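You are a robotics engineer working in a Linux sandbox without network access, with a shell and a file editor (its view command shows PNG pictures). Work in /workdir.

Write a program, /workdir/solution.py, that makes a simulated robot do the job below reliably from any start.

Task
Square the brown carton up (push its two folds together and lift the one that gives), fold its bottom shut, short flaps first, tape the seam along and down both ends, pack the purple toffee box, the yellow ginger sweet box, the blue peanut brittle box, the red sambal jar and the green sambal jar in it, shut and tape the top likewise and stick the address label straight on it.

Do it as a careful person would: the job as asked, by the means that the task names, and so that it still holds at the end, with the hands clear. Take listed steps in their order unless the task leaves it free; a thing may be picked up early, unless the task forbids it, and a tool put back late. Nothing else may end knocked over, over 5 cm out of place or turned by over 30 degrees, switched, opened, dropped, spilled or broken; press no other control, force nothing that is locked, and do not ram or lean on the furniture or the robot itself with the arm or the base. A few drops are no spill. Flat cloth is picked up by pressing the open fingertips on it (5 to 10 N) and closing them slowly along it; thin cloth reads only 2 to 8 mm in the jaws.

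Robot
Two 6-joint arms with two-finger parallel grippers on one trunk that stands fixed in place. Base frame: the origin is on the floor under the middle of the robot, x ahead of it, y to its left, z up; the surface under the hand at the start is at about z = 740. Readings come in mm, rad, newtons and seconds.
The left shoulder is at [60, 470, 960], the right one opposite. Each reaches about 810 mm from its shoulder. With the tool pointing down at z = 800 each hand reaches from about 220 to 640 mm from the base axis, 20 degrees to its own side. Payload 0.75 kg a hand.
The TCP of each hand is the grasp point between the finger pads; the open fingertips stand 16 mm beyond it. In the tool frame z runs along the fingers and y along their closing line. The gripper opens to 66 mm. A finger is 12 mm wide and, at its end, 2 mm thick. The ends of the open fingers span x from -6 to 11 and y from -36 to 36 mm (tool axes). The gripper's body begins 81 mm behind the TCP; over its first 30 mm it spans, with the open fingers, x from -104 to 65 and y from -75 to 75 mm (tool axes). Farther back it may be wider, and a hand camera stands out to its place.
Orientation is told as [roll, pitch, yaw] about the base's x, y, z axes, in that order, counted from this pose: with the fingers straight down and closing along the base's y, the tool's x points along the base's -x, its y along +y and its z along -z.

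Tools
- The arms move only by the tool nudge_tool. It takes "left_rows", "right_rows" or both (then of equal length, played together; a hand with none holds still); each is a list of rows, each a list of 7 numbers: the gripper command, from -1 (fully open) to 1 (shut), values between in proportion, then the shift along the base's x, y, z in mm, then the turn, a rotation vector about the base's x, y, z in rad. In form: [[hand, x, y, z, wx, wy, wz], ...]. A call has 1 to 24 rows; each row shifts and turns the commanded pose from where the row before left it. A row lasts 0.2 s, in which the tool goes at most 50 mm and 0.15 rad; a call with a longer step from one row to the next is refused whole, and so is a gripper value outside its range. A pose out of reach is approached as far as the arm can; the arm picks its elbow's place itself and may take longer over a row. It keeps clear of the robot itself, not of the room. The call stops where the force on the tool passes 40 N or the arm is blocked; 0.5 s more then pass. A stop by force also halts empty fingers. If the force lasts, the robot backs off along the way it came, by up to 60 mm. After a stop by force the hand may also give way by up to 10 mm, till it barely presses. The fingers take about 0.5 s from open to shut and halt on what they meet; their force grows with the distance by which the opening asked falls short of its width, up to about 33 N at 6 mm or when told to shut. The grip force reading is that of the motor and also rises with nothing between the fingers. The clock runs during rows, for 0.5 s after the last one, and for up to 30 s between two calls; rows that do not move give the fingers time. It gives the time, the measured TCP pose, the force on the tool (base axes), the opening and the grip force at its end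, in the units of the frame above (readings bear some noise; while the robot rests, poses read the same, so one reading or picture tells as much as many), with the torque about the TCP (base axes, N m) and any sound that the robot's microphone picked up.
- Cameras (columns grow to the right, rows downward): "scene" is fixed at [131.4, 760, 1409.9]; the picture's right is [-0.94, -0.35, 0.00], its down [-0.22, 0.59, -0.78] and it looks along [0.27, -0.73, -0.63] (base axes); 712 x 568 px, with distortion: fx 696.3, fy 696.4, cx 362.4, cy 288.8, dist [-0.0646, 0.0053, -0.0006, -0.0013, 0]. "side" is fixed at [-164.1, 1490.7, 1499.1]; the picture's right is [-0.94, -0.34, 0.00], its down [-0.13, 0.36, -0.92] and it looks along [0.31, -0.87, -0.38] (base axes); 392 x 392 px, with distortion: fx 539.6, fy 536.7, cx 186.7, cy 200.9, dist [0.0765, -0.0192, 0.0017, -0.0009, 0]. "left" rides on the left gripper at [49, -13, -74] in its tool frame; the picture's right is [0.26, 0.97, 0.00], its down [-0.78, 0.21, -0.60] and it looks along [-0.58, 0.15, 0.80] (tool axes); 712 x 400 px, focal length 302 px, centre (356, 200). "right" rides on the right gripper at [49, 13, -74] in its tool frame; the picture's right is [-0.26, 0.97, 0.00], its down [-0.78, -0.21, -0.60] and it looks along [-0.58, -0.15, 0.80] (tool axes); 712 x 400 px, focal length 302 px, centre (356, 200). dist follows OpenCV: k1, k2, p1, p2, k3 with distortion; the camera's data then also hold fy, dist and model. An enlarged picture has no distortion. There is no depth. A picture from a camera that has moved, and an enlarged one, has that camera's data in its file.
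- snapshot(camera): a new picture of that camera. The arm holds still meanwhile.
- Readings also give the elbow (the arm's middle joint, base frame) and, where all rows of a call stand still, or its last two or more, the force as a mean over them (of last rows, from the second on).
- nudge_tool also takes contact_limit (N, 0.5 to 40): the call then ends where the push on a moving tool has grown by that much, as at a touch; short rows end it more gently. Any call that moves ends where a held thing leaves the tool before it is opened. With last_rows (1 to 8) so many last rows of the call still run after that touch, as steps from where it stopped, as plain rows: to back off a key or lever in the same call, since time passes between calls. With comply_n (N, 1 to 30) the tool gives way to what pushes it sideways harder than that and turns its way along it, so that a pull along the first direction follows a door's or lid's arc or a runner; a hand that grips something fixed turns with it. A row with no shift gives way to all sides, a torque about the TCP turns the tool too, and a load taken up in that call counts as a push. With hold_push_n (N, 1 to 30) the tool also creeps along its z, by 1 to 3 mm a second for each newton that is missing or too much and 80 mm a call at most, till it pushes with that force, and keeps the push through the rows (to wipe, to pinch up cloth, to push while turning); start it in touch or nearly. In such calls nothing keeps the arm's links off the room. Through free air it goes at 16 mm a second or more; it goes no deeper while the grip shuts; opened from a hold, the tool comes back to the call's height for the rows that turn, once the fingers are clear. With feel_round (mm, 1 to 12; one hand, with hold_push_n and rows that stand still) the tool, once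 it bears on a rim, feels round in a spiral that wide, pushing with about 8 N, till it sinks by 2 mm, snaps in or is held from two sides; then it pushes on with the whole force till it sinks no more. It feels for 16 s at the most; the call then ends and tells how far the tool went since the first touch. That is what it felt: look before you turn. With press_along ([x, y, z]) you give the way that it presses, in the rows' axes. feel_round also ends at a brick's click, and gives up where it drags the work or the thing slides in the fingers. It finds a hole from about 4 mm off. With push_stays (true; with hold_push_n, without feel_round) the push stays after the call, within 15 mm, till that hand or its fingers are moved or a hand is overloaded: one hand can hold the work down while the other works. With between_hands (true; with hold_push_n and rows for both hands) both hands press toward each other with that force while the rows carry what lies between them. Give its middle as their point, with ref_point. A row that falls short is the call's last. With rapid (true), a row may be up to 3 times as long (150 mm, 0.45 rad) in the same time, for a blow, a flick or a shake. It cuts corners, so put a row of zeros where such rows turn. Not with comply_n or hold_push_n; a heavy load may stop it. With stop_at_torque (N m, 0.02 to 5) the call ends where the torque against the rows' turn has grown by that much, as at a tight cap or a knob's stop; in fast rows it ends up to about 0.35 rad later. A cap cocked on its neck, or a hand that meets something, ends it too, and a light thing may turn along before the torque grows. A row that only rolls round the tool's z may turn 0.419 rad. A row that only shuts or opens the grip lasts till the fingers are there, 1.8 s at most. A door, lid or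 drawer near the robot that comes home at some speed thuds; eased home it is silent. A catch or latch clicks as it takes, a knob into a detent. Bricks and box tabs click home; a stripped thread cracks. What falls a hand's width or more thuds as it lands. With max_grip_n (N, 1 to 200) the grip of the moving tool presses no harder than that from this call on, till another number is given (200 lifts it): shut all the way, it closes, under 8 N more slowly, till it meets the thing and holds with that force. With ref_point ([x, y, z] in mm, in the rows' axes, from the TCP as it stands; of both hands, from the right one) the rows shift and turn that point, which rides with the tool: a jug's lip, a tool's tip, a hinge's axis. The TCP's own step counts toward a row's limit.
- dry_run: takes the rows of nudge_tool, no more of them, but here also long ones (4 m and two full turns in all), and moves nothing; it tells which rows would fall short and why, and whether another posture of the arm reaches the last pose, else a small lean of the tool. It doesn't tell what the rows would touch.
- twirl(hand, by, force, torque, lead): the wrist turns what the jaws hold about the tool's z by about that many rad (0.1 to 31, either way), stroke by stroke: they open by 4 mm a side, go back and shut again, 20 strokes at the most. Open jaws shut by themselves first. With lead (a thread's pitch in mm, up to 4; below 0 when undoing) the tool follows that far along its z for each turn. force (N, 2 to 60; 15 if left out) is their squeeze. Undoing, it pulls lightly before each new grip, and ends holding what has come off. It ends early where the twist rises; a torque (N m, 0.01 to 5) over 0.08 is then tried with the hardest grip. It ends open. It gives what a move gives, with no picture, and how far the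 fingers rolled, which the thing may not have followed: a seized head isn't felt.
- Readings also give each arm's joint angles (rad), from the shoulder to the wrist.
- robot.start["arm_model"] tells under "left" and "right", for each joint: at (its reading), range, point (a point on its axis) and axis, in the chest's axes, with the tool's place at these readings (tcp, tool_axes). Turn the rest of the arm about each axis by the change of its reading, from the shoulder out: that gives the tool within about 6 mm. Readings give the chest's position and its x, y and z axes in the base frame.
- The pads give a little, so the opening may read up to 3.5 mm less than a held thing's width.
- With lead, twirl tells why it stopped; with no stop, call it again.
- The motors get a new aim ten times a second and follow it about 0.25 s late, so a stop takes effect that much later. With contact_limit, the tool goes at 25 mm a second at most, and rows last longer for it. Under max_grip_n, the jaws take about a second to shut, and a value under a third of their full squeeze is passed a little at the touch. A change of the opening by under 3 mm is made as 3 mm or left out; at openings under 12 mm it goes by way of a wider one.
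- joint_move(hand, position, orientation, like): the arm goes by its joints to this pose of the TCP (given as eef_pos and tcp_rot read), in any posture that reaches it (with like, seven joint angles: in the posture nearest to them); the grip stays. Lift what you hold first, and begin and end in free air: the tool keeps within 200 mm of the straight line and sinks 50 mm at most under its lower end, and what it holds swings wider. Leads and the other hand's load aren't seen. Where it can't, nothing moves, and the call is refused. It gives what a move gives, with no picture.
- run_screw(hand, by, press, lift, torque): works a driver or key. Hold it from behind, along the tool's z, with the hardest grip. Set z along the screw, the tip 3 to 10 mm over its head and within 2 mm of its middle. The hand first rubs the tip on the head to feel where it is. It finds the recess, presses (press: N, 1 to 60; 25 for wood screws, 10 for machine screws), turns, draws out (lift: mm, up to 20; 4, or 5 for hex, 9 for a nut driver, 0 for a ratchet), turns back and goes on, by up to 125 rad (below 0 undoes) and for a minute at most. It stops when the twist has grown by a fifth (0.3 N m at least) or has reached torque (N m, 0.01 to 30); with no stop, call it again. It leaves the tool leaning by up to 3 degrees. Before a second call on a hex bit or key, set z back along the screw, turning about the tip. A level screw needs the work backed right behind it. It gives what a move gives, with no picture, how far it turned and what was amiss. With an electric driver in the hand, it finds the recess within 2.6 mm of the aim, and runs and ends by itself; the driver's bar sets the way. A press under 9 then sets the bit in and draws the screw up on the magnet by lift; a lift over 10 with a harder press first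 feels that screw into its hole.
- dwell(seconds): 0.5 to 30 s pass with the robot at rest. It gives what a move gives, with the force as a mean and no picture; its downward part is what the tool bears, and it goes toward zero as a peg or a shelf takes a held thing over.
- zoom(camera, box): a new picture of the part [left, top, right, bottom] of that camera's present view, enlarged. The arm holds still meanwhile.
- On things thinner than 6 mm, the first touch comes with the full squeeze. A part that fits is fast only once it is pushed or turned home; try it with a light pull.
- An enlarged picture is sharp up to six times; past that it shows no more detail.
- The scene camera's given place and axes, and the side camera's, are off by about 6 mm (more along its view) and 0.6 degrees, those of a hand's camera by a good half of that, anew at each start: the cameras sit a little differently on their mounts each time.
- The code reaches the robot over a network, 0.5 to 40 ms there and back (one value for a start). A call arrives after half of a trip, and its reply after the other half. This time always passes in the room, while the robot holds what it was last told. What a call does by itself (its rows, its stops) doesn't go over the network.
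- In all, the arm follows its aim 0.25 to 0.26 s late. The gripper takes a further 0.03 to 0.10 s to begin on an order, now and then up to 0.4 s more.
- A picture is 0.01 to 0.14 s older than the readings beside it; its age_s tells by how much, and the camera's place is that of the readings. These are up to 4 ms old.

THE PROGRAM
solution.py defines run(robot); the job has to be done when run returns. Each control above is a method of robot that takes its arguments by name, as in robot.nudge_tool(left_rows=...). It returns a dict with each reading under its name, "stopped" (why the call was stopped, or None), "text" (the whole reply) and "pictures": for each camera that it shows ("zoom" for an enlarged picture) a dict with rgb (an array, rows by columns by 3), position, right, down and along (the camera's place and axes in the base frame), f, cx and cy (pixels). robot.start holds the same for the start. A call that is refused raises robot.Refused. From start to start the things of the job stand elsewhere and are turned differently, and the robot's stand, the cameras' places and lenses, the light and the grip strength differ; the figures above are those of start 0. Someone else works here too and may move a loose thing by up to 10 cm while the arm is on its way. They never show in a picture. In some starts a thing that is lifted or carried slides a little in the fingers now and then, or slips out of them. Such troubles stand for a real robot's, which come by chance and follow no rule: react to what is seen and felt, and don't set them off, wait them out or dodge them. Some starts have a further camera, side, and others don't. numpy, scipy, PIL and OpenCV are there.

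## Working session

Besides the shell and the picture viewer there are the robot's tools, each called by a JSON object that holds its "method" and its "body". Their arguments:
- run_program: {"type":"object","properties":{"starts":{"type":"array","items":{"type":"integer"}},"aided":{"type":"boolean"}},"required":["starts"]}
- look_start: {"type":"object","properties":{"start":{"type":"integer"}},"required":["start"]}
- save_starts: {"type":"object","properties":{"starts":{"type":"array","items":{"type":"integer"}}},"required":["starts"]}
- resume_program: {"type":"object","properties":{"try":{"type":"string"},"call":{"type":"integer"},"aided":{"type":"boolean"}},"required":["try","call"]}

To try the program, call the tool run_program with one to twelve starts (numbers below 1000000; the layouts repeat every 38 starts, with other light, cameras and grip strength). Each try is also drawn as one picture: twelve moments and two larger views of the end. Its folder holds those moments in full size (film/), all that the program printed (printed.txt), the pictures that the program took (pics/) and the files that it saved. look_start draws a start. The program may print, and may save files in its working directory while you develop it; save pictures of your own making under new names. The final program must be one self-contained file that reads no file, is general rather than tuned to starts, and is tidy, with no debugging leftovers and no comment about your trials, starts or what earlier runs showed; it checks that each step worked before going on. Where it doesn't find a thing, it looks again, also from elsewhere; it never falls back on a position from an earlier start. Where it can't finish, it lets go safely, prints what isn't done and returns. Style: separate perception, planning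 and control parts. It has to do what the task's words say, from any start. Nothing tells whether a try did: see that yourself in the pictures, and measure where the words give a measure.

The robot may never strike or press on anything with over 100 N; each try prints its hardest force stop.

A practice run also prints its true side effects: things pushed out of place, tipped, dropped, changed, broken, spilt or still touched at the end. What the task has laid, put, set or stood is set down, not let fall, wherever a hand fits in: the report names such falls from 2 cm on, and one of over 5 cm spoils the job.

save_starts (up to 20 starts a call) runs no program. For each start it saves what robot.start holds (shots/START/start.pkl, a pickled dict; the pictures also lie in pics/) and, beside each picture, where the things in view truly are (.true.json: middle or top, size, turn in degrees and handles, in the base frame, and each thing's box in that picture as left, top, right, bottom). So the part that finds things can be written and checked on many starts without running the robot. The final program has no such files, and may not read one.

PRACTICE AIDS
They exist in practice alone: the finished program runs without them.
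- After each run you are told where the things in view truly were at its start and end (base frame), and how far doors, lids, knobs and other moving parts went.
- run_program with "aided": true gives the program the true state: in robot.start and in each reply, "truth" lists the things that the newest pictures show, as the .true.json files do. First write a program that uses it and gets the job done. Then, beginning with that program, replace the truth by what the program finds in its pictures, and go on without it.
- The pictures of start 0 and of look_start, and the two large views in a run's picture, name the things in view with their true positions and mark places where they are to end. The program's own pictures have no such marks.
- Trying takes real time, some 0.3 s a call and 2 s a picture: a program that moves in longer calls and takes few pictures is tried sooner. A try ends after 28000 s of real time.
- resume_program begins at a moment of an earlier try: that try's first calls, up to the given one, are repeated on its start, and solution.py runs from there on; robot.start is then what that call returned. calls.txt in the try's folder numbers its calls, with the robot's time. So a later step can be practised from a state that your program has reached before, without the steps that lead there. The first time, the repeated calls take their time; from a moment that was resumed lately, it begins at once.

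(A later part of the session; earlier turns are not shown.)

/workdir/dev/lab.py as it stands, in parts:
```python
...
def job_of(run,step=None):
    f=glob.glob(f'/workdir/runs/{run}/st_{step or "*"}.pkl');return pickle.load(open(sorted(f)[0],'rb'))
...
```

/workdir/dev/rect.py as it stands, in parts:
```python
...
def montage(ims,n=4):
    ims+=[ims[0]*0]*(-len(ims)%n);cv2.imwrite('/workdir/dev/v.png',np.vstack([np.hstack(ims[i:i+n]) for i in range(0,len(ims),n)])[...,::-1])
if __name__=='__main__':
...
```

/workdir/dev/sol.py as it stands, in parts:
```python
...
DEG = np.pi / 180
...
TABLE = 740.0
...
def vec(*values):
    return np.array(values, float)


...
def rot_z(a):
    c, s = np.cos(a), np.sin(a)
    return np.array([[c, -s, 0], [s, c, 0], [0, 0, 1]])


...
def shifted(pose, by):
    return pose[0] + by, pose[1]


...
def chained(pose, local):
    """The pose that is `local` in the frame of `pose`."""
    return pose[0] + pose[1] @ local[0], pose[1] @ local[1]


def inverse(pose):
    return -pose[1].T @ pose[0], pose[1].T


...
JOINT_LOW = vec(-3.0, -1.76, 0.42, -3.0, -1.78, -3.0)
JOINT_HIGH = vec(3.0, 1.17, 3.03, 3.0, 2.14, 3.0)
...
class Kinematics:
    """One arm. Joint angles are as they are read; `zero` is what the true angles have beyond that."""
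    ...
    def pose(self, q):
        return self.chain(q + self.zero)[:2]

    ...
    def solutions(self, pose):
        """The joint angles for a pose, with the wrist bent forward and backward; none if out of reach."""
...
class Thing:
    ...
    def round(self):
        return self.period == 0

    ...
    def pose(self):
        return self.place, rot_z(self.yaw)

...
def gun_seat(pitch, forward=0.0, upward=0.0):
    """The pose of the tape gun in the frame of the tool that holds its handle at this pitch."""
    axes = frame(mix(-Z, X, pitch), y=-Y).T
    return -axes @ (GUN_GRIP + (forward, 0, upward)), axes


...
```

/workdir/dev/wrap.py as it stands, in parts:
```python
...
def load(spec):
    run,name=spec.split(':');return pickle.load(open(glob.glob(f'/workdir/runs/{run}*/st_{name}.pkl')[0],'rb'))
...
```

{"method": "run_program", "body": {"starts": [56,61,65,67]}}

```text
start 56: the program ran to its end; ended at 999 s after 613 calls; force stops 0; side effects: none; picture: runs/120_start56/film.png
truly, at the start (base frame, mm): brown carton middle [328.0, -35.0, 742.0], turned -93.0 degrees; purple toffee box middle [547.0, 267.0, 756.0], turned -78.0 degrees; brown carton inside top [283.0, -33.0, 828.0], turned -93.0 degrees; yellow ginger sweet box middle [363.0, 367.0, 755.0], turned 105.0 degrees; blue peanut brittle box middle [548.0, 44.0, 757.0], turned 119.0 degrees; red sambal jar middle [353.0, 242.0, 770.0], turned -151.0 degrees; green sambal jar middle [234.0, 314.0, 770.0], turned -11.0 degrees; address label middle [640.0, -344.0, 815.0], turned -70.0 degrees; brown carton left wall middle [330.0, 0.0, 749.0], turned to 2.0 degrees (shut 90.0, open 0.0); brown carton front top flap middle [422.0, -40.0, 742.0], turned to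 0.0 degrees (shut 90.0, open 0.0); brown carton left top flap middle [420.0, -5.0, 749.0], turned to 0.0 degrees (shut 90.0, open 0.0); brown carton left bottom flap middle [240.0, 4.0, 749.0], turned to 0.0 degrees (shut 90.0, open 0.0); brown carton front bottom flap middle [234.0, -31.0, 742.0], turned to 0.0 degrees (shut 90.0, open 0.0); brown carton back wall middle [320.0, -205.0, 752.0], turned to 178.0 degrees (shut 90.0, open 0.0); brown carton back top flap middle [413.0, -210.0, 752.0], turned to 0.0 degrees (shut 90.0, open 0.0); brown carton back bottom flap middle [226.0, -200.0, 752.0], turned to 0.0 degrees (shut 90.0, open 0.0)
truly, at the end (base frame, mm): brown carton middle [359.0, -163.0, 792.0], turned 142.0 degrees; purple toffee box middle [433.0, -63.0, 763.0], turned 144.0 degrees; brown carton inside top [412.0, -95.0, 748.0], turned 142.0 degrees; yellow ginger sweet box middle [426.0, -47.0, 794.0], turned 143.0 degrees; blue peanut brittle box middle [383.0, -128.0, 765.0], turned -37.0 degrees; red sambal jar middle [370.0, 5.0, 777.0], turned 154.0 degrees; green sambal jar middle [309.0, -82.0, 777.0], turned -24.0 degrees; address label middle [385.0, -126.0, 845.0], turned 52.0 degrees; red tape gun middle [394.0, -429.0, 769.0], turned 22.0 degrees; brown carton front top flap middle [385.0, -129.0, 843.0], turned to 90.3 degrees (shut 90.0, open 0.0); brown carton left top flap middle [471.0, -143.0, 839.0], turned to 90.0 degrees (shut 90.0, open 0.0); brown carton left wall middle [506.0, -168.0, 792.0], turned to 88.1 degrees (shut 90.0, open 0.0); brown carton back top flap middle [435.0, -57.0, 843.0], turned to 90.2 degrees (shut 90.0, open 0.0); brown carton right top flap middle [349.0, -44.0, 839.0], turned to 90.0 degrees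 (shut 90.0, open 0.0); brown carton left bottom flap middle [471.0, -143.0, 745.0], turned to 89.7 degrees (shut 90.0, open 0.0); label feeder middle [665.0, -335.0, 777.0], turned -70.0 degrees
truly, parts that move: brown carton left wall turns from 90 (shut) to 0 (open) degrees: 2 at the start, 2 to 135 on the way, 88.1 at the end; brown carton front top flap turns from 90 (shut) to 0 (open) degrees: 0 at the start, 0 to 90.3 on the way, 90.3 at the end; brown carton left top flap turns from 90 (shut) to 0 (open) degrees: 0 at the start, 0 to 147.7 on the way, 90 at the end; brown carton left bottom flap turns from 90 (shut) to 0 (open) degrees: 0 at the start, 0 to 148 on the way, 89.7 at the end; brown carton front bottom flap turns from 90 (shut) to 0 (open) degrees: 0 at the start, -2.4 to 90.3 on the way, 90.2 at the end; brown carton back wall turns from 90 (shut) to 0 (open) degrees: 178 at the start, 45 to 178 on the way, 91.9 at the end; brown carton back top flap turns from 90 (shut) to 0 (open) degrees: 0 at the start, 0 to 90.3 on the way, 90.2 at the end; brown carton back bottom flap turns from 90 (shut) to 0 (open) degrees: 0 at the start, -2.7 to 90.3 on the way, 90 at the end
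The carton is packed, taped and labelled.

start 61: the program ran to its end; ended at 984 s after 594 calls; force stops 0; side effects: none; picture: runs/120_start61/film.png
truly, at the start (base frame, mm): brown carton middle [420.0, -36.0, 742.0], turned -76.0 degrees; purple toffee box middle [552.0, 353.0, 756.0], turned -174.0 degrees; brown carton inside top [377.0, -47.0, 828.0], turned -76.0 degrees; yellow ginger sweet box middle [457.0, 200.0, 755.0], turned -36.0 degrees; blue peanut brittle box middle [591.0, 193.0, 757.0], turned 132.0 degrees; red sambal jar middle [323.0, 144.0, 770.0], turned 141.0 degrees; green sambal jar middle [418.0, 325.0, 770.0], turned 134.0 degrees; address label middle [696.0, -339.0, 815.0], turned -60.0 degrees; brown carton front bottom flap middle [329.0, -59.0, 742.0], turned to 0.0 degrees (shut 90.0, open 0.0); brown carton left bottom flap middle [325.0, -24.0, 749.0], turned to 0.0 degrees (shut 90.0, open 0.0); brown carton left wall middle [412.0, -2.0, 749.0], turned to 2.0 degrees (shut 90.0, open 0.0); brown carton back bottom flap middle [371.0, -224.0, 752.0], turned to 0.0 degrees (shut 90.0, open 0.0); brown carton back wall middle [462.0, -201.0, 752.0], turned to 178.0 degrees (shut 90.0, open 0.0); brown carton right bottom flap middle [383.0, -257.0, 745.0], turned to -0.0 degrees (shut 90.0, open 0.0); brown carton left top flap middle [499.0, 20.0, 749.0], turned to 0.0 degrees (shut 90.0, open 0.0); brown carton front top flap middle [511.0, -13.0, 742.0], turned to 0.0 degrees (shut 90.0, open 0.0)
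truly, at the end (base frame, mm): brown carton middle [351.0, -163.0, 792.0], turned 144.0 degrees; purple toffee box middle [421.0, -59.0, 763.0], turned -34.0 degrees; brown carton inside top [402.0, -93.0, 748.0], turned 144.0 degrees; yellow ginger sweet box middle [413.0, -43.0, 794.0], turned -33.0 degrees; blue peanut brittle box middle [375.0, -128.0, 765.0], turned -34.0 degrees; red sambal jar middle [359.0, 4.0, 777.0], turned -77.0 degrees; green sambal jar middle [304.0, -80.0, 777.0], turned 176.0 degrees; address label middle [379.0, -124.0, 845.0], turned 54.0 degrees; red tape gun middle [442.0, -527.0, 769.0], turned 6.0 degrees; brown carton front top flap middle [377.0, -128.0, 843.0], turned to 90.3 degrees (shut 90.0, open 0.0); brown carton left top flap middle [462.0, -139.0, 839.0], turned to 90.0 degrees (shut 90.0, open 0.0); brown carton left wall middle [498.0, -164.0, 792.0], turned to 87.8 degrees (shut 90.0, open 0.0); brown carton back top flap middle [423.0, -54.0, 843.0], turned to 90.2 degrees (shut 90.0, open 0.0); brown carton front bottom flap middle [377.0, -128.0, 742.0], turned to 90.0 degrees (shut 90.0, open 0.0); brown carton right top flap middle [338.0, -43.0, 839.0], turned to 90.0 degrees (shut 90.0, open 0.0); brown carton left bottom flap middle [462.0, -139.0, 745.0], turned to 89.7 degrees (shut 90.0, open 0.0)
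truly, parts that move: brown carton front bottom flap turns from 90 (shut) to 0 (open) degrees: 0 at the start, 0 to 90.3 on the way, 90 at the end; brown carton left bottom flap turns from 90 (shut) to 0 (open) degrees: 0 at the start, 0 to 152.4 on the way, 89.7 at the end; brown carton left wall turns from 90 (shut) to 0 (open) degrees: 2 at the start, 2 to 135 on the way, 87.8 at the end; brown carton back bottom flap turns from 90 (shut) to 0 (open) degrees: 0 at the start, -1.9 to 90.3 on the way, 90 at the end; brown carton back wall turns from 90 (shut) to 0 (open) degrees: 178 at the start, 45 to 178 on the way, 92.2 at the end; brown carton right bottom flap turns from 90 (shut) to 0 (open) degrees: -0 at the start, -0 to 143.8 on the way, 89.7 at the end; brown carton left top flap turns from 90 (shut) to 0 (open) degrees: 0 at the start, 0 to 147.8 on the way, 90 at the end; brown carton front top flap turns from 90 (shut) to 0 (open) degrees: 0 at the start, -0.2 to 90.3 on the way, 90.3 at the end
The carton is packed, taped and labelled.

start 65: the program ran to its end; ended at 692 s after 441 calls; force stops 0; side effects: none; picture: runs/120_start65/film.png
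truly, at the start (base frame, mm): brown carton middle [339.0, -8.0, 742.0], turned -89.0 degrees; purple toffee box middle [328.0, 332.0, 756.0], turned -118.0 degrees; brown carton inside top [294.0, -9.0, 828.0], turned -89.0 degrees; yellow ginger sweet box middle [577.0, 68.0, 755.0], turned 116.0 degrees; blue peanut brittle box middle [609.0, 189.0, 757.0], turned -152.0 degrees; red sambal jar middle [327.0, 185.0, 770.0], turned -138.0 degrees; green sambal jar middle [441.0, 231.0, 770.0], turned 144.0 degrees; address label middle [738.0, -374.0, 815.0], turned -90.0 degrees; brown carton left wall middle [339.0, 27.0, 749.0], turned to 2.0 degrees (shut 90.0, open 0.0); brown carton left bottom flap middle [249.0, 26.0, 749.0], turned to 0.0 degrees (shut 90.0, open 0.0); brown carton back bottom flap middle [247.0, -179.0, 752.0], turned to 0.0 degrees (shut 90.0, open 0.0); brown carton front bottom flap middle [245.0, -9.0, 742.0], turned to 0.0 degrees (shut 90.0, open 0.0); brown carton back wall middle [341.0, -178.0, 752.0], turned to 178.0 degrees (shut 90.0, open 0.0); brown carton left top flap middle [428.0, 28.0, 749.0], turned to 0.0 degrees (shut 90.0, open 0.0); brown carton right bottom flap middle [252.0, -214.0, 745.0], turned to -0.0 degrees (shut 90.0, open 0.0); brown carton right wall middle [342.0, -213.0, 745.0], turned to 2.0 degrees (shut 90.0, open 0.0)
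truly, at the end (base frame, mm): brown carton middle [338.0, -161.0, 876.0], turned -36.0 degrees; purple toffee box middle [340.0, 397.0, 756.0], turned -180.0 degrees; brown carton inside top [389.0, -91.0, 921.0], turned -36.0 degrees; yellow ginger sweet box middle [355.0, 487.0, 755.0], turned 180.0 degrees; blue peanut brittle box middle [537.0, 436.0, 757.0], turned -91.0 degrees; red sambal jar middle [449.0, 469.0, 770.0], turned 179.0 degrees; green sambal jar middle [520.0, 318.0, 770.0], turned 145.0 degrees; address label middle [738.0, -374.0, 815.0], turned -90.0 degrees; brown carton front bottom flap middle [363.0, -126.0, 927.0], turned to 90.3 degrees (shut 90.0, open 0.0); brown carton right bottom flap middle [456.0, -137.0, 923.0], turned to 90.9 degrees (shut 90.0, open 0.0); red tape gun middle [424.0, -517.0, 769.0], turned 29.0 degrees; brown carton right wall middle [490.0, -164.0, 876.0], turned to 87.8 degrees (shut 90.0, open 0.0); brown carton front top flap middle [339.0, -160.0, 783.0], turned to 2.2 degrees (shut 90.0, open 0.0); brown carton back bottom flap middle [419.0, -59.0, 927.0], turned to 90.3 degrees (shut 90.0, open 0.0); brown carton left bottom flap middle [327.0, -48.0, 923.0], turned to 90.7 degrees (shut 90.0, open 0.0); brown carton right top flap middle [490.0, -164.0, 787.0], turned to 0.0 degrees (shut 90.0, open 0.0)
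truly, parts that move: brown carton left wall turns from 90 (shut) to 0 (open) degrees: 2 at the start, 2 to 135 on the way, 87.8 at the end; brown carton left bottom flap turns from 90 (shut) to 0 (open) degrees: 0 at the start, 0 to 149.6 on the way, 90.7 at the end; brown carton back bottom flap turns from 90 (shut) to 0 (open) degrees: 0 at the start, -2.1 to 90.3 on the way, 90.3 at the end; brown carton front bottom flap turns from 90 (shut) to 0 (open) degrees: 0 at the start, -1.7 to 90.4 on the way, 90.3 at the end; brown carton back wall turns from 90 (shut) to 0 (open) degrees: 178 at the start, 45 to 178 on the way, 92.2 at the end; brown carton left top flap turns from 90 (shut) to 0 (open) degrees: 0 at the start, 0 to 0 on the way, 0 at the end; brown carton right bottom flap turns from 90 (shut) to 0 (open) degrees: -0 at the start, -0 to 148.1 on the way, 90.9 at the end; brown carton right wall turns from 90 (shut) to 0 (open) degrees: 2 at the start, 2 to 135 on the way, 87.8 at the end
Stopped: the tape gun does not stay in the hand
Not done: tape the bottom; turn the carton over; pack the goods; bring the carton within reach of both hands; fold the top shut; tape the top; stick the label on

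start 67: the program ran to its end; ended at 1092 s after 655 calls; force stops 0; side effects: none; picture: runs/120_start67/film.png
truly, at the start (base frame, mm): brown carton middle [415.0, 35.0, 742.0], turned -90.0 degrees; purple toffee box middle [317.0, 421.0, 756.0], turned -9.0 degrees; brown carton inside top [370.0, 35.0, 828.0], turned -90.0 degrees; yellow ginger sweet box middle [586.0, 281.0, 755.0], turned -110.0 degrees; blue peanut brittle box middle [594.0, 120.0, 757.0], turned -84.0 degrees; red sambal jar middle [281.0, 260.0, 770.0], turned -49.0 degrees; green sambal jar middle [366.0, 315.0, 770.0], turned 166.0 degrees; address label middle [635.0, -300.0, 815.0], turned -90.0 degrees; brown carton back bottom flap middle [321.0, -135.0, 752.0], turned to 0.0 degrees (shut 90.0, open 0.0); brown carton front bottom flap middle [321.0, 35.0, 742.0], turned to 0.0 degrees (shut 90.0, open 0.0); brown carton back wall middle [415.0, -135.0, 752.0], turned to 178.0 degrees (shut 90.0, open 0.0); brown carton left bottom flap middle [325.0, 70.0, 749.0], turned to 0.0 degrees (shut 90.0, open 0.0); brown carton left wall middle [415.0, 70.0, 749.0], turned to 2.0 degrees (shut 90.0, open 0.0); brown carton back top flap middle [509.0, -135.0, 752.0], turned to 0.0 degrees (shut 90.0, open 0.0); brown carton front top flap middle [509.0, 35.0, 742.0], turned to 0.0 degrees (shut 90.0, open 0.0); brown carton left top flap middle [505.0, 70.0, 749.0], turned to 0.0 degrees (shut 90.0, open 0.0)
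truly, at the end (base frame, mm): brown carton middle [349.0, -163.0, 792.0], turned 143.0 degrees; purple toffee box middle [419.0, -58.0, 763.0], turned 143.0 degrees; brown carton inside top [402.0, -94.0, 748.0], turned 143.0 degrees; yellow ginger sweet box middle [416.0, -46.0, 794.0], turned 144.0 degrees; blue peanut brittle box middle [373.0, -127.0, 765.0], turned 143.0 degrees; red sambal jar middle [363.0, 4.0, 777.0], turned -156.0 degrees; green sambal jar middle [308.0, -69.0, 777.0], turned -162.0 degrees; address label middle [376.0, -126.0, 845.0], turned 52.0 degrees; red tape gun middle [419.0, -433.0, 769.0], turned 5.0 degrees; brown carton front top flap middle [375.0, -129.0, 843.0], turned to 90.2 degrees (shut 90.0, open 0.0); brown carton left top flap middle [463.0, -141.0, 839.0], turned to 90.0 degrees (shut 90.0, open 0.0); brown carton left wall middle [498.0, -167.0, 792.0], turned to 88.9 degrees (shut 90.0, open 0.0); brown carton back top flap middle [426.0, -57.0, 843.0], turned to 90.2 degrees (shut 90.0, open 0.0); brown carton right top flap middle [339.0, -45.0, 839.0], turned to 89.9 degrees (shut 90.0, open 0.0); brown carton front bottom flap middle [375.0, -129.0, 742.0], turned to 90.0 degrees (shut 90.0, open 0.0); brown carton left bottom flap middle [463.0, -141.0, 745.0], turned to 89.7 degrees (shut 90.0, open 0.0)
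truly, parts that move: brown carton back bottom flap turns from 90 (shut) to 0 (open) degrees: 0 at the start, -2.7 to 90.4 on the way, 90 at the end; brown carton front bottom flap turns from 90 (shut) to 0 (open) degrees: 0 at the start, -0.6 to 90.4 on the way, 90 at the end; brown carton back wall turns from 90 (shut) to 0 (open) degrees: 178 at the start, 45 to 178 on the way, 91.1 at the end; brown carton left bottom flap turns from 90 (shut) to 0 (open) degrees: 0 at the start, 0 to 152.3 on the way, 89.7 at the end; brown carton left wall turns from 90 (shut) to 0 (open) degrees: 2 at the start, 2 to 135 on the way, 88.9 at the end; brown carton back top flap turns from 90 (shut) to 0 (open) degrees: 0 at the start, 0 to 90.3 on the way, 90.2 at the end; brown carton front top flap turns from 90 (shut) to 0 (open) degrees: 0 at the start, -0.1 to 90.3 on the way, 90.2 at the end; brown carton left top flap turns from 90 (shut) to 0 (open) degrees: 0 at the start, 0 to 148.4 on the way, 90 at the end
The carton is packed, taped and labelled.
```

View /workdir/runs/120_start65/film.png

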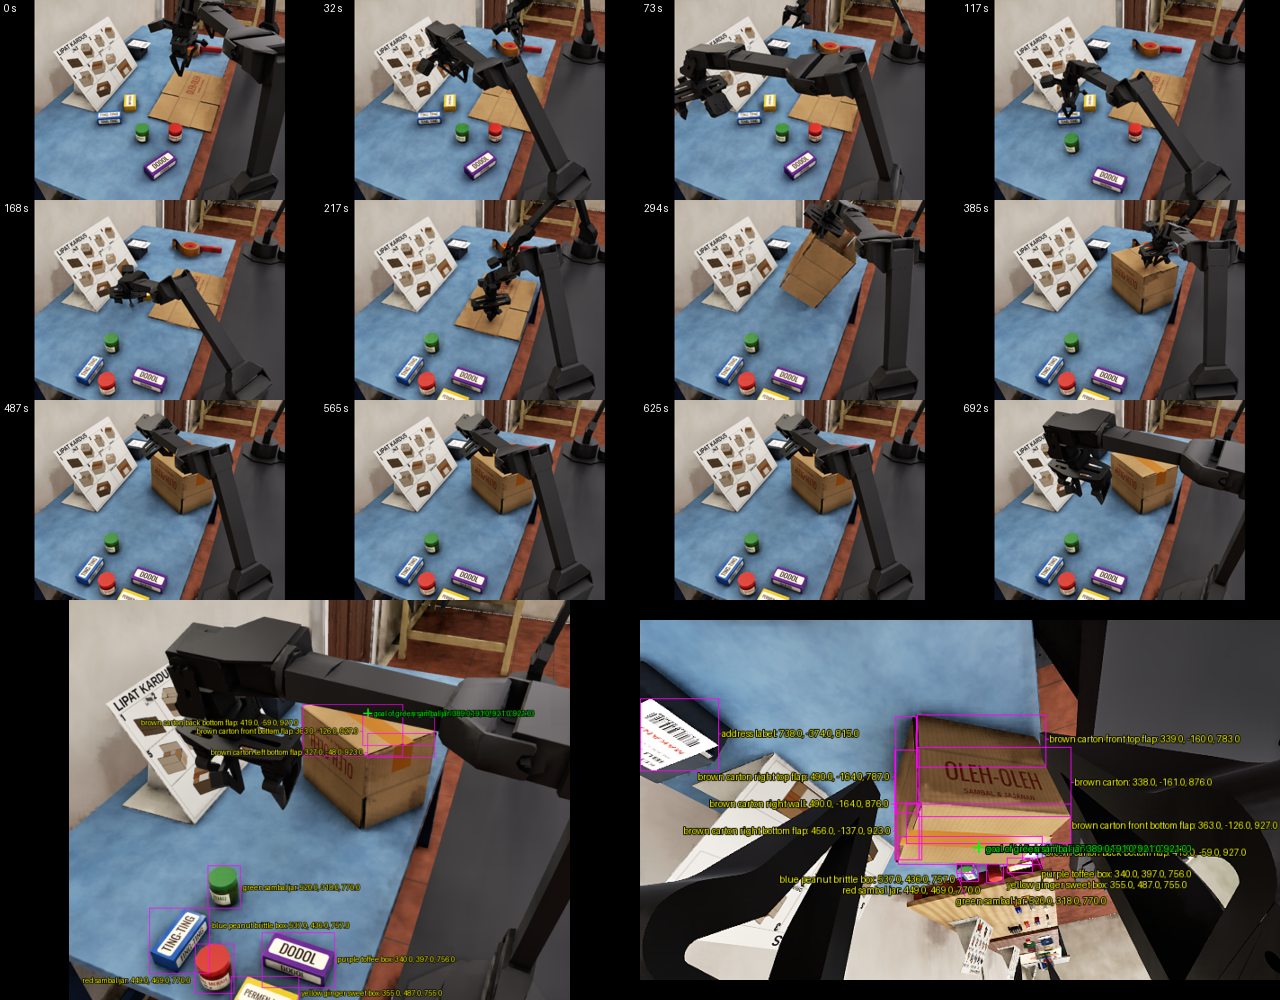

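```bash
cd /workdir/runs/120_start65; ls; sed -n '300,441p' calls.txt | awk '{printf "%s:%s:%s ", $1,int($2),substr($4,1,5)}'; echo; grep -v "s [a-z_]*$" calls.txt | head -20; ls pics/*.png | sed 's/.*\///' | sort -n | awk -F_ '$1>280' | tr '\n' ' '
```

```text
calls.txt
film
film.png
pics
printed.txt
solution.py
300:455:nudge 301:456:nudge 302:458:nudge 303:464:nudge 304:469:nudge 305:473:nudge 306:474:joint 307:475:nudge 308:476:nudge 309:479:dwell 310:484:nudge 311:486:nudge 312:486:snaps 313:486:snaps 314:486:snaps 315:490:nudge 316:490:snaps 317:492:nudge 318:492:snaps 319:495:nudge 320:495:snaps 321:497:nudge 322:497:snaps 323:500:nudge 324:500:snaps 325:504:nudge 326:504:snaps 327:506:nudge 328:506:snaps 329:508:nudge 330:508:snaps 331:511:nudge 332:511:snaps 333:513:nudge 334:513:snaps 335:518:nudge 336:518:snaps 337:525:nudge 338:526:nudge 339:526:snaps 340:526:snaps 341:527:nudge 342:528:nudge 343:529:nudge 344:530:nudge 345:531:dwell 346:533:nudge 347:539:nudge 348:544:nudge 349:550:nudge 350:550:nudge 351:551:joint 352:553:nudge 353:554:nudge 354:556:dwell 355:562:nudge 356:564:nudge 357:564:snaps 358:564:snaps 359:564:snaps 360:568:nudge 361:568:snaps 362:570:nudge 363:570:snaps 364:573:nudge 365:573:snaps 366:575:nudge 367:575:snaps 368:577:nudge 369:577:snaps 370:582:nudge 371:582:snaps 372:585:nudge 373:585:snaps 374:586:nudge 375:586:snaps 376:589:nudge 377:589:snaps 378:591:nudge 379:591:snaps 380:596:nudge 381:596:snaps 382:603:nudge 383:603:snaps 384:603:snaps 385:605:nudge 386:606:nudge 387:606:nudge 388:608:nudge 389:609:nudge 390:610:dwell 391:611:nudge 392:612:joint 393:613:nudge 394:615:nudge 395:617:dwell 396:623:nudge 397:625:nudge 398:625:snaps 399:625:snaps 400:625:snaps 401:628:nudge 402:628:snaps 403:631:nudge 404:631:snaps 405:633:nudge 406:634:snaps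 407:636:nudge 408:636:snaps 409:638:nudge 410:638:snaps 411:643:nudge 412:643:snaps 413:645:nudge 414:645:snaps 415:646:nudge 416:646:snaps 417:649:nudge 418:649:snaps 419:652:nudge 420:652:snaps 421:656:nudge 422:656:snaps 423:664:nudge 424:664:snaps 425:664:snaps 426:666:nudge 427:666:nudge 428:667:nudge 429:669:nudge 430:670:dwell 431:670:joint 432:672:nudge 433:673:joint 434:675:nudge 435:675:nudge 436:678:nudge 437:680:nudge 438:682:nudge 439:684:nudge 440:690:nudge 441:691:nudge 
284_right.png 285_scene.png 293_scene.png 294_left.png 295_right.png 347_scene.png 348_left.png 349_right.png 351_right.png 353_right.png 355_right.png 357_right.png 359_right.png 361_right.png 363_right.png 365_right.png 367_right.png 370_right.png 372_right.png 375_right.png 376_scene.png 394_scene.png 395_left.png 396_right.png 398_right.png 400_right.png 402_right.png 404_right.png 406_right.png 408_right.png 410_right.png 412_right.png 414_right.png 416_right.png 419_right.png 421_right.png 422_scene.png 436_scene.png 437_left.png 438_right.png 440_right.png 442_right.png 444_right.png 446_right.png 448_right.png 450_right.png 452_right.png 454_right.png 456_right.png 458_right.png 460_right.png 463_right.png 464_scene.png 
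```

```bash
cd /workdir/dev; cat > sheet.py <<'E'
import sys,cv2,glob,numpy as np
run=sys.argv[1];w=int(sys.argv[2]);ims=[]
for n in sys.argv[3:]:
    p=glob.glob(f'/workdir/runs/{run}/pics/{int(n):03d}_*.png')[0];im=cv2.imread(p);h=w*9//16;k=min(w/im.shape[1],h/im.shape[0]);im=cv2.resize(im,None,fx=k,fy=k,interpolation=cv2.INTER_AREA)
    o=np.zeros((h,w,3),np.uint8);o[:im.shape[0],:im.shape[1]]=im[:h,:w];cv2.putText(o,p.split('/')[-1][:-4],(4,14),0,.45,(0,255,255),1);ims.append(o)
n=max(1,1500//w);ims+=[ims[0]*0]*(-len(ims)%n)
cv2.imwrite('/workdir/dev/v.png',np.vstack([np.hstack(ims[i:i+n]) for i in range(0,len(ims),n)]))
E
python3 sheet.py 120_start65 370 284 349 359 375 396 406 421 438 448 463 295 464; python3 - <<'E'
import json
for n in (284,349,375,396,421,438,463):
    d=json.load(open(f'/workdir/runs/120_start65/pics/{n}_right.json'));print(n,d['position'],d['along'])
E
```

```text
284 [391.5, -553.8, 924.7] [0.0137, 0.1407, -0.9899]
349 [333.6, -482.6, 1134.1] [0.1408, 0.7678, -0.6251]
375 [410.6, -515.6, 926.8] [0.1052, 0.0962, -0.9898]
396 [334.5, -482.8, 1135.8] [0.1408, 0.7636, -0.6301]
421 [388.0, -555.9, 925.0] [-0.0173, 0.1497, -0.9886]
438 [334.3, -482.7, 1135.1] [0.1427, 0.7642, -0.6291]
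463 [389.3, -558.1, 924.1] [-0.0251, 0.1493, -0.9884]
```

View /workdir/dev/v.png

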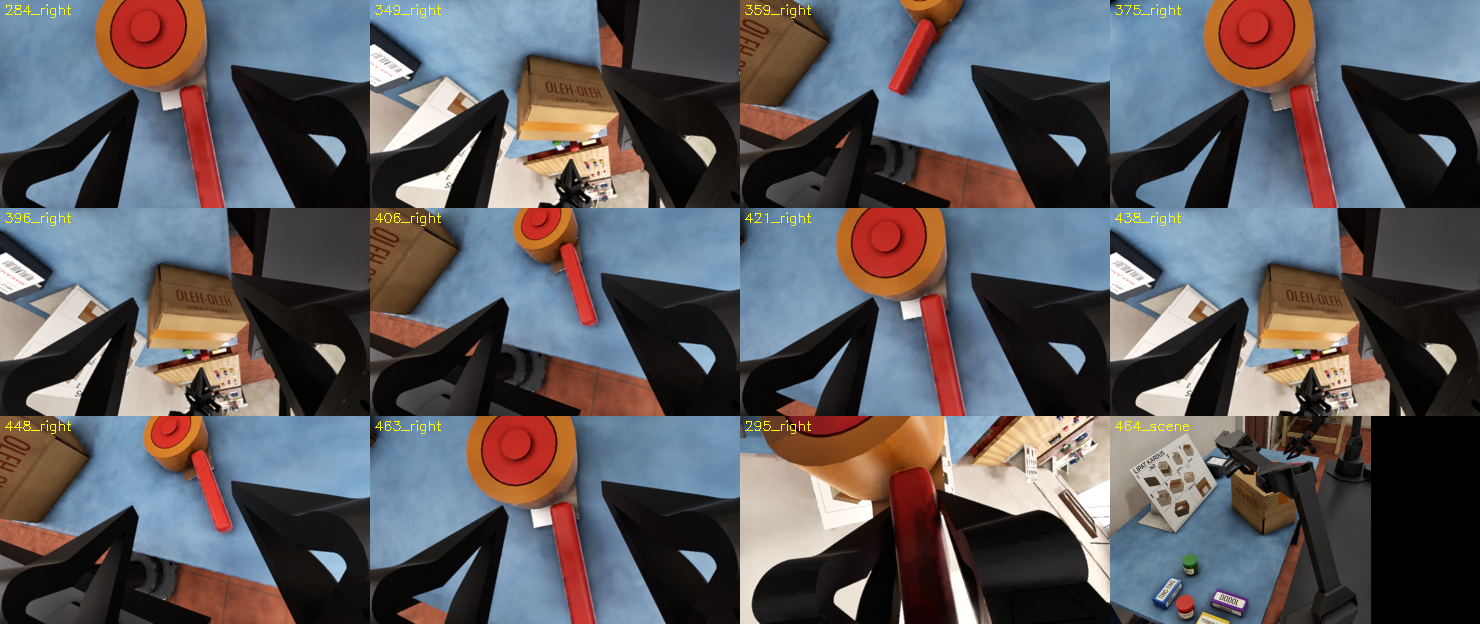

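```bash
cd /workdir; cp solution.py dev/fallback1.py; cat > solution.py <<'E'
def run(robot):
    print(robot.start['text'][:700])
    s=robot.start;print(s['right_eef_pos'],s['right_joint angles'],s['right_grip_width'],s['right_finger_force'])
    o=robot.snapshot(camera='right');print([t for t in o.get('truth',[]) if 'gun' in t['name']])
E
```

```text
(no output)
```

{"method": "resume_program", "body": {"try": "120_start65", "call": 305, "aided": true}}

```text
start 65: the program ran to its end; ended at 473 s after 1 calls; force stops 0; side effects: none; picture: runs/121_start65/film.png
truly, at the start (base frame, mm): brown carton middle [339.0, -8.0, 742.0], turned -89.0 degrees; purple toffee box middle [328.0, 332.0, 756.0], turned -118.0 degrees; brown carton inside top [294.0, -9.0, 828.0], turned -89.0 degrees; yellow ginger sweet box middle [577.0, 68.0, 755.0], turned 116.0 degrees; blue peanut brittle box middle [609.0, 189.0, 757.0], turned -152.0 degrees; red sambal jar middle [327.0, 185.0, 770.0], turned -138.0 degrees; green sambal jar middle [441.0, 231.0, 770.0], turned 144.0 degrees; address label middle [738.0, -374.0, 815.0], turned -90.0 degrees; brown carton left wall middle [339.0, 27.0, 749.0], turned to 2.0 degrees (shut 90.0, open 0.0); brown carton left bottom flap middle [249.0, 26.0, 749.0], turned to 0.0 degrees (shut 90.0, open 0.0); brown carton back bottom flap middle [247.0, -179.0, 752.0], turned to 0.0 degrees (shut 90.0, open 0.0); brown carton front bottom flap middle [245.0, -9.0, 742.0], turned to 0.0 degrees (shut 90.0, open 0.0); brown carton back wall middle [341.0, -178.0, 752.0], turned to 178.0 degrees (shut 90.0, open 0.0); brown carton left top flap middle [428.0, 28.0, 749.0], turned to 0.0 degrees (shut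 90.0, open 0.0); brown carton right bottom flap middle [252.0, -214.0, 745.0], turned to -0.0 degrees (shut 90.0, open 0.0); brown carton right wall middle [342.0, -213.0, 745.0], turned to 2.0 degrees (shut 90.0, open 0.0)
truly, at the end (base frame, mm): brown carton middle [338.0, -161.0, 876.0], turned -36.0 degrees; purple toffee box middle [340.0, 397.0, 756.0], turned -180.0 degrees; brown carton inside top [389.0, -91.0, 921.0], turned -36.0 degrees; yellow ginger sweet box middle [355.0, 487.0, 755.0], turned 180.0 degrees; blue peanut brittle box middle [537.0, 436.0, 757.0], turned -91.0 degrees; red sambal jar middle [449.0, 469.0, 770.0], turned 179.0 degrees; green sambal jar middle [520.0, 318.0, 770.0], turned 145.0 degrees; address label middle [738.0, -374.0, 815.0], turned -90.0 degrees; brown carton back bottom flap middle [419.0, -59.0, 927.0], turned to 90.3 degrees (shut 90.0, open 0.0); red tape gun middle [466.0, -512.0, 769.0], turned -18.0 degrees; brown carton back wall middle [445.0, -24.0, 876.0], turned to 92.2 degrees (shut 90.0, open 0.0); brown carton left bottom flap middle [327.0, -48.0, 923.0], turned to 90.7 degrees (shut 90.0, open 0.0); brown carton front bottom flap middle [363.0, -126.0, 927.0], turned to 90.3 degrees (shut 90.0, open 0.0); brown carton right bottom flap middle [456.0, -137.0, 923.0], turned to 90.9 degrees (shut 90.0, open 0.0); brown carton left wall middle [293.0, -21.0, 876.0], turned to 87.8 degrees (shut 90.0, open 0.0); brown carton back top flap middle [445.0, -23.0, 783.0], turned to -0.7 degrees (shut 90.0, open 0.0)
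truly, parts that move: brown carton left wall turns from 90 (shut) to 0 (open) degrees: 2 at the start, 2 to 135 on the way, 87.8 at the end; brown carton left bottom flap turns from 90 (shut) to 0 (open) degrees: 0 at the start, 0 to 149.6 on the way, 90.7 at the end; brown carton back bottom flap turns from 90 (shut) to 0 (open) degrees: 0 at the start, -2.1 to 90.3 on the way, 90.3 at the end; brown carton front bottom flap turns from 90 (shut) to 0 (open) degrees: 0 at the start, -1.7 to 90.4 on the way, 90.3 at the end; brown carton back wall turns from 90 (shut) to 0 (open) degrees: 178 at the start, 45 to 178 on the way, 92.2 at the end; brown carton left top flap turns from 90 (shut) to 0 (open) degrees: 0 at the start, 0 to 0 on the way, 0 at the end; brown carton right bottom flap turns from 90 (shut) to 0 (open) degrees: -0 at the start, -0 to 148.1 on the way, 90.9 at the end; brown carton right wall turns from 90 (shut) to 0 (open) degrees: 2 at the start, 2 to 135 on the way, 87.8 at the end
time: 473.2
left_eef_pos: [417.2, 10.4, 1012.3]
left_tcp_rot: [-0.726, -0.265, -0.614]
left_contact_force: [1.1, 0.3, -0.7]
left_wrist_torque: [-0.04, -0.04, 0.0]
left_grip_width: 0.0
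left_finger_force: 25.5
left_joint angles: [0.686, 0.606, 0.0, 1.019, 0.742, 1.286, -0.164]
left_elbow: [230.1, 330.9, 1172.8]
right_eef_pos: [415.2, -537.9, 861.3]
right_tcp_rot: [0.0, 0.897, -2.855]
right_contact_force: [-0.2, 0.4, 0.4]
right_wrist_torque: [-0.02, -0.07, 0.03]
right_grip_width: 0.0
right_finger_force: 23.6
right_joint angles: [-0.499, 0.115, 0.0, 2.539, 1.916, 0.627, 0.595]
right_elbow: [141.9, -515.0, 1250.9]
right joints allow a turn about the tool's z of: [2.443, -3.665]
chest position: [-
[415.2, -537.9, 861.3] [-0.499, 0.115, 0.0, 2.539, 1.916, 0.627, 0.595] 0.0 23.6
[{'name': 'red tape gun', 'centre': [466.0, -512.0, 769.0], 'size': [307.0, 125.0, 58.0], 'yaw': -18.0, 'tilt': 0, 'foot_top_z': [740.0, 798.0], 'handles': [[372.0, -500.0, 769.0]]}]
```

```bash
cd /workdir/dev; cat > ta.py <<'E'
from lab import *
import pickle
for run,a,b in (('117_start53',None,None),):
    R=pickle.load(open(f'/workdir/runs/{run}/rec.pkl','rb'));R=[r for r in R if r[0]=='right']
    k=Kinematics('right');seat=gun_seat(46*DEG)
    for r in R[-48:-30]:
        p,A=k.pose(r[2]);G=A@seat[1];print(np.round(r[2],2).tolist(),p.round(),'gx',np.round(G[:,0]*100),'gz',np.round(G[:,2]*100),r[3])
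j,c,T=job_of('117_start53','shut_top');r=j.right
for place,yaw in (((456,-454),4),((424,-517),29)):
    at=chained((vec(*place,TABLE),rot_z(yaw*DEG)),inverse(gun_seat(46*DEG)))
    for h in (0,65): print(h,[np.round(q,2).tolist() for q in r.solutions(shifted(at,Z*h))])
print(JOINT_LOW.tolist(),JOINT_HIGH.tolist())
E
python3 ta.py; cat ../src/44_taping.py
```

```text
[0.56, 0.12, 1.66, 0.29, 0.69, -0.65] [ 480. -168. 1039.] gx [  8. -13. -99.] gz [-55. -83.   6.] [2.8 0.4 2.6]
[0.74, 0.05, 1.74, -0.02, 0.6, -0.35] [ 436. -133. 1044.] gx [ 18. -18. -97.] gz [-55. -83.   5.] [2.8 1.  3.8]
[0.74, 0.05, 1.74, -0.02, 0.6, -0.34] [ 435. -132. 1044.] gx [ 18. -18. -97.] gz [-55. -83.   5.] [2.2 1.4 2.9]
[0.74, 0.05, 1.74, -0.03, 0.59, -0.34] [ 435. -132. 1045.] gx [ 19. -18. -97.] gz [-55. -83.   5.] [2.9 1.5 2.3]
[0.74, 0.05, 1.74, -0.03, 0.59, -0.34] [ 435. -132. 1045.] gx [ 19. -18. -97.] gz [-55. -83.   5.] [2.4 0.3 2.8]
[0.74, 0.05, 1.74, -0.03, 0.59, -0.34] [ 435. -132. 1045.] gx [ 19. -18. -97.] gz [-55. -83.   5.] [2.9 0.5 2.1]
[0.74, 0.05, 1.74, -0.03, 0.59, -0.34] [ 434. -132. 1044.] gx [ 18. -18. -97.] gz [-55. -83.   5.] [2.4 0.4 1.9]
[0.74, 0.05, 1.74, -0.03, 0.59, -0.34] [ 434. -132. 1044.] gx [ 18. -18. -97.] gz [-55. -83.   5.] [2.2 0.4 1.7]
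[0.89, 0.04, 1.77, -0.31, 0.59, -0.06] [ 402. -105. 1046.] gx [ 26. -22. -94.] gz [-55. -84.   5.] [1.9 1.1 2.6]
[1.07, 0.05, 1.77, -0.65, 0.66, 0.27] [ 362.  -73. 1047.] gx [ 35. -27. -90.] gz [-55. -83.   4.] [-0.2 -1.6  5.4]
[1.27, 0.12, 1.73, -0.9, 0.81, 0.51] [ 315.  -35. 1042.] gx [ 45. -33. -83.] gz [-55. -84.   4.] [ 0.  -3.3  0.7]
[1.46, 0.25, 1.64, -1.08, 1.01, 0.66] [ 264.    3. 1033.] gx [ 55. -39. -74.] gz [-56. -83.   2.] [ 0.4 -2.4  1.2]
[1.56, 0.36, 1.54, -1.14, 1.13, 0.69] [ 230.   29. 1024.] gx [ 61. -42. -67.] gz [-56. -83.   2.] [ 0.1 -2.8  2.4]
[1.61, 0.43, 1.48, -1.17, 1.2, 0.69] [ 211.   42. 1018.] gx [ 64. -45. -63.] gz [-56. -83.   2.] [ 0.  -3.2  1.8]
[1.68, 0.54, 1.36, -1.18, 1.29, 0.68] [ 182.   63. 1004.] gx [ 66. -47. -59.] gz [-57. -82.   2.] [ 0.3 -3.5 -3.5]
[1.72, 0.64, 1.29, -1.26, 1.37, 0.67] [166.  77. 991.] gx [ 73. -49. -48.] gz [-56. -83.   0.] [ 0.2 -2.6 -4.3]
[1.73, 0.66, 1.26, -1.26, 1.38, 0.66] [163.  81. 991.] gx [ 73. -49. -48.] gz [-56. -83.   0.] [-0.1 -2.9 -3.8]
[1.74, 0.67, 1.24, -1.26, 1.39, 0.65] [158.  84. 992.] gx [ 73. -49. -48.] gz [-56. -83.  -0.] [ 1.6 -3.8 -3.3]
0 [[-0.04, 0.46, 2.61, 2.92, 0.72, -0.05], [-0.04, 0.46, 2.61, -0.22, -0.74, -3.19]]
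65 [[-0.04, 0.14, 2.63, 2.84, 0.43, 0.05], [-0.04, 0.14, 2.63, -0.3, -0.45, -3.09]]
0 [[-0.61, 0.49, 2.44, 1.72, 0.72, 0.23], [-0.61, 0.49, 2.44, -1.42, -0.74, -2.91]]
65 [[-0.61, 0.23, 2.46, 1.45, 0.7, 0.58], [-0.61, 0.23, 2.46, -1.69, -0.72, -2.56]]
[-3.0, -1.76, 0.42, -3.0, -1.78, -3.0] [3.0, 1.17, 3.03, 3.0, 2.14, 3.0]
def press_beside_seam(rig, carton):
    rig.line({rig.left: shifted(anchor_pose(carton), Z * 12)})
    rig.line({rig.left: anchor_pose(carton)}, 10)
    rig.press({rig.left: (-Z, Taping.HOLD)}, 2)


class Taping:
    """One pass of the tape gun: up the far wall (face 1), along the top (0) and down the near wall (-1).

    The left hand holds the carton down, and so also tells when it slides. A spot is (along, up, tilt of the gun).
    """

    HOLD, WALL, OVER = 17, END + ROLLER_RADIUS, TOP + ROLLER_RADIUS

    def __init__(self, rig, carton, hand, bare):
        self.rig, self.carton, self.hand, self.bare = rig, carton, hand, bare
        self.held_at = rig.left.where

    def move(self, spots, pace, push=None, learn=False):
        """Returns where the roller has got to in the carton's frame."""
        left, right, carton = self.rig.left, self.rig.right, self.carton
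        carton.centre, self.held_at = carton.centre + flat(left.where - self.held_at), left.where
        self.rig.follow({right: [self.hand.rolling(carton, *spot) for spot in spots]}, pace, push and {right: push}, learn=learn)
        DEV.tp(spots[-1] + (push[1] * 10 if push else 0,))
        return (right.where - carton.centre) @ carton.axes

    def back_up(self, face):
        """The left hand leans against the push that is to come."""
        left = self.rig.left
        self.rig.follow({left: [left.aim]}, push={left: (-Z, self.HOLD)}, brace={left: self.carton.axes[:, 0] * face * 3.5}, learn=False)

    def on_top(self, stops, newtons=6.0):
        for along in stops:
            spot = along, self.OVER, np.interp(along, (-112, 25, 110), (46, 12, -4))
            if self.move([spot], 7, (-Z, newtons), True)[2] < self.OVER - 15:
                raise Astray("the roller has run off the top")

    def on_wall(self, face, heights, tilt):
        """Where the wall is bare, it is pressed harder until tape is heard to come off the roll."""
        rig, inward, before = self.rig, -self.carton.axes[:, 0] * face, self.rig.heard.count("rip")
        rig.right.depth = 2.0

        def press(up, newtons):
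            if self.move([(face * self.WALL, up, tilt)], 7, (inward, newtons), True)[0] * face < self.WALL - 32:
                raise Astray("the roller has run off the wall")

        press(heights[0], 3.5)
        for count, up in enumerate(heights[1:-1], 1):
            for newtons in (4.0, 4.8, 5.5, 6.2, 7.0):
                press(up, newtons)
                if newtons > 5 and face not in self.bare or rig.heard.count("rip") >= before + count:
                    break
            rig.right.effort = min(rig.right.effort, 0.0)
        press(heights[-1], 2.5)

    def run(self):
        rig, left = self.rig, self.rig.left
        self.back_up(1)
        rig.line({rig.right: self.hand.rolling(self.carton, self.WALL + 14, 2, -18)}, 15)
        rig.settle(rig.right, within=3, tries=2)
        self.on_wall(1, (2, 13, 38, 44), -19)
        self.move([(self.WALL, self.OVER + 4, -12)], 7, (-self.carton.axes[:, 0], 0.5))
        for more in (5, 10, 16):
            if self.move([(END - 20, self.OVER + more, -5)], 10)[0] < END - 10:
                break
        self.back_up(0)
        self.on_top([END - 21], 4.0)
        self.on_top([END - 17, END - 17, 80, 45])
        if left.width > 10:
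            rig.follow({left: [left.aim]})
            rig.line({left: shifted(left.aim, Z * 25)}, 10)
            left.open_to(0)
            press_beside_seam(rig, self.carton)
            self.held_at = left.where
        self.on_top([20, -8, -40, -75, -98, -111])
        self.move([(-END - 8, self.OVER, 50)], 7, (-Z, 4.0))
        for more in (2, 7, 13):
            if self.move([(-self.WALL - more, TOP + 4, 53), (-self.WALL - more, TOP - 8, 56)], 10)[2] < TOP - 2:
                break
        self.back_up(-1)
        self.on_wall(-1, (44, 37, 13, 2), 58)
        self.move([(-155, 4, 50), (-185, 10, 35), (-215, 25, 22), (-235, 55, 12), (-240, 110, 10)], 10)
        rig.follow({left: [left.now, shifted(left.now, Z * 20), shifted(left.now, Z * 60 + self.carton.axes[:, 1] * 30)]}, 15, learn=False)

    def lift(self):
        """Takes the gun off the carton, wherever it is."""
        right, carton = self.rig.right, self.carton
        along = (right.where - carton.centre) @ carton.axes[:, 0]
        away = shifted(right.now, carton.axes[:, 0] * 30 * np.sign(along) * (abs(along) > 90))
        self.rig.follow({right: [away, shifted(away, Z * (carton.centre[2] + 110 - right.where[2]))]}, 12, learn=False)
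```

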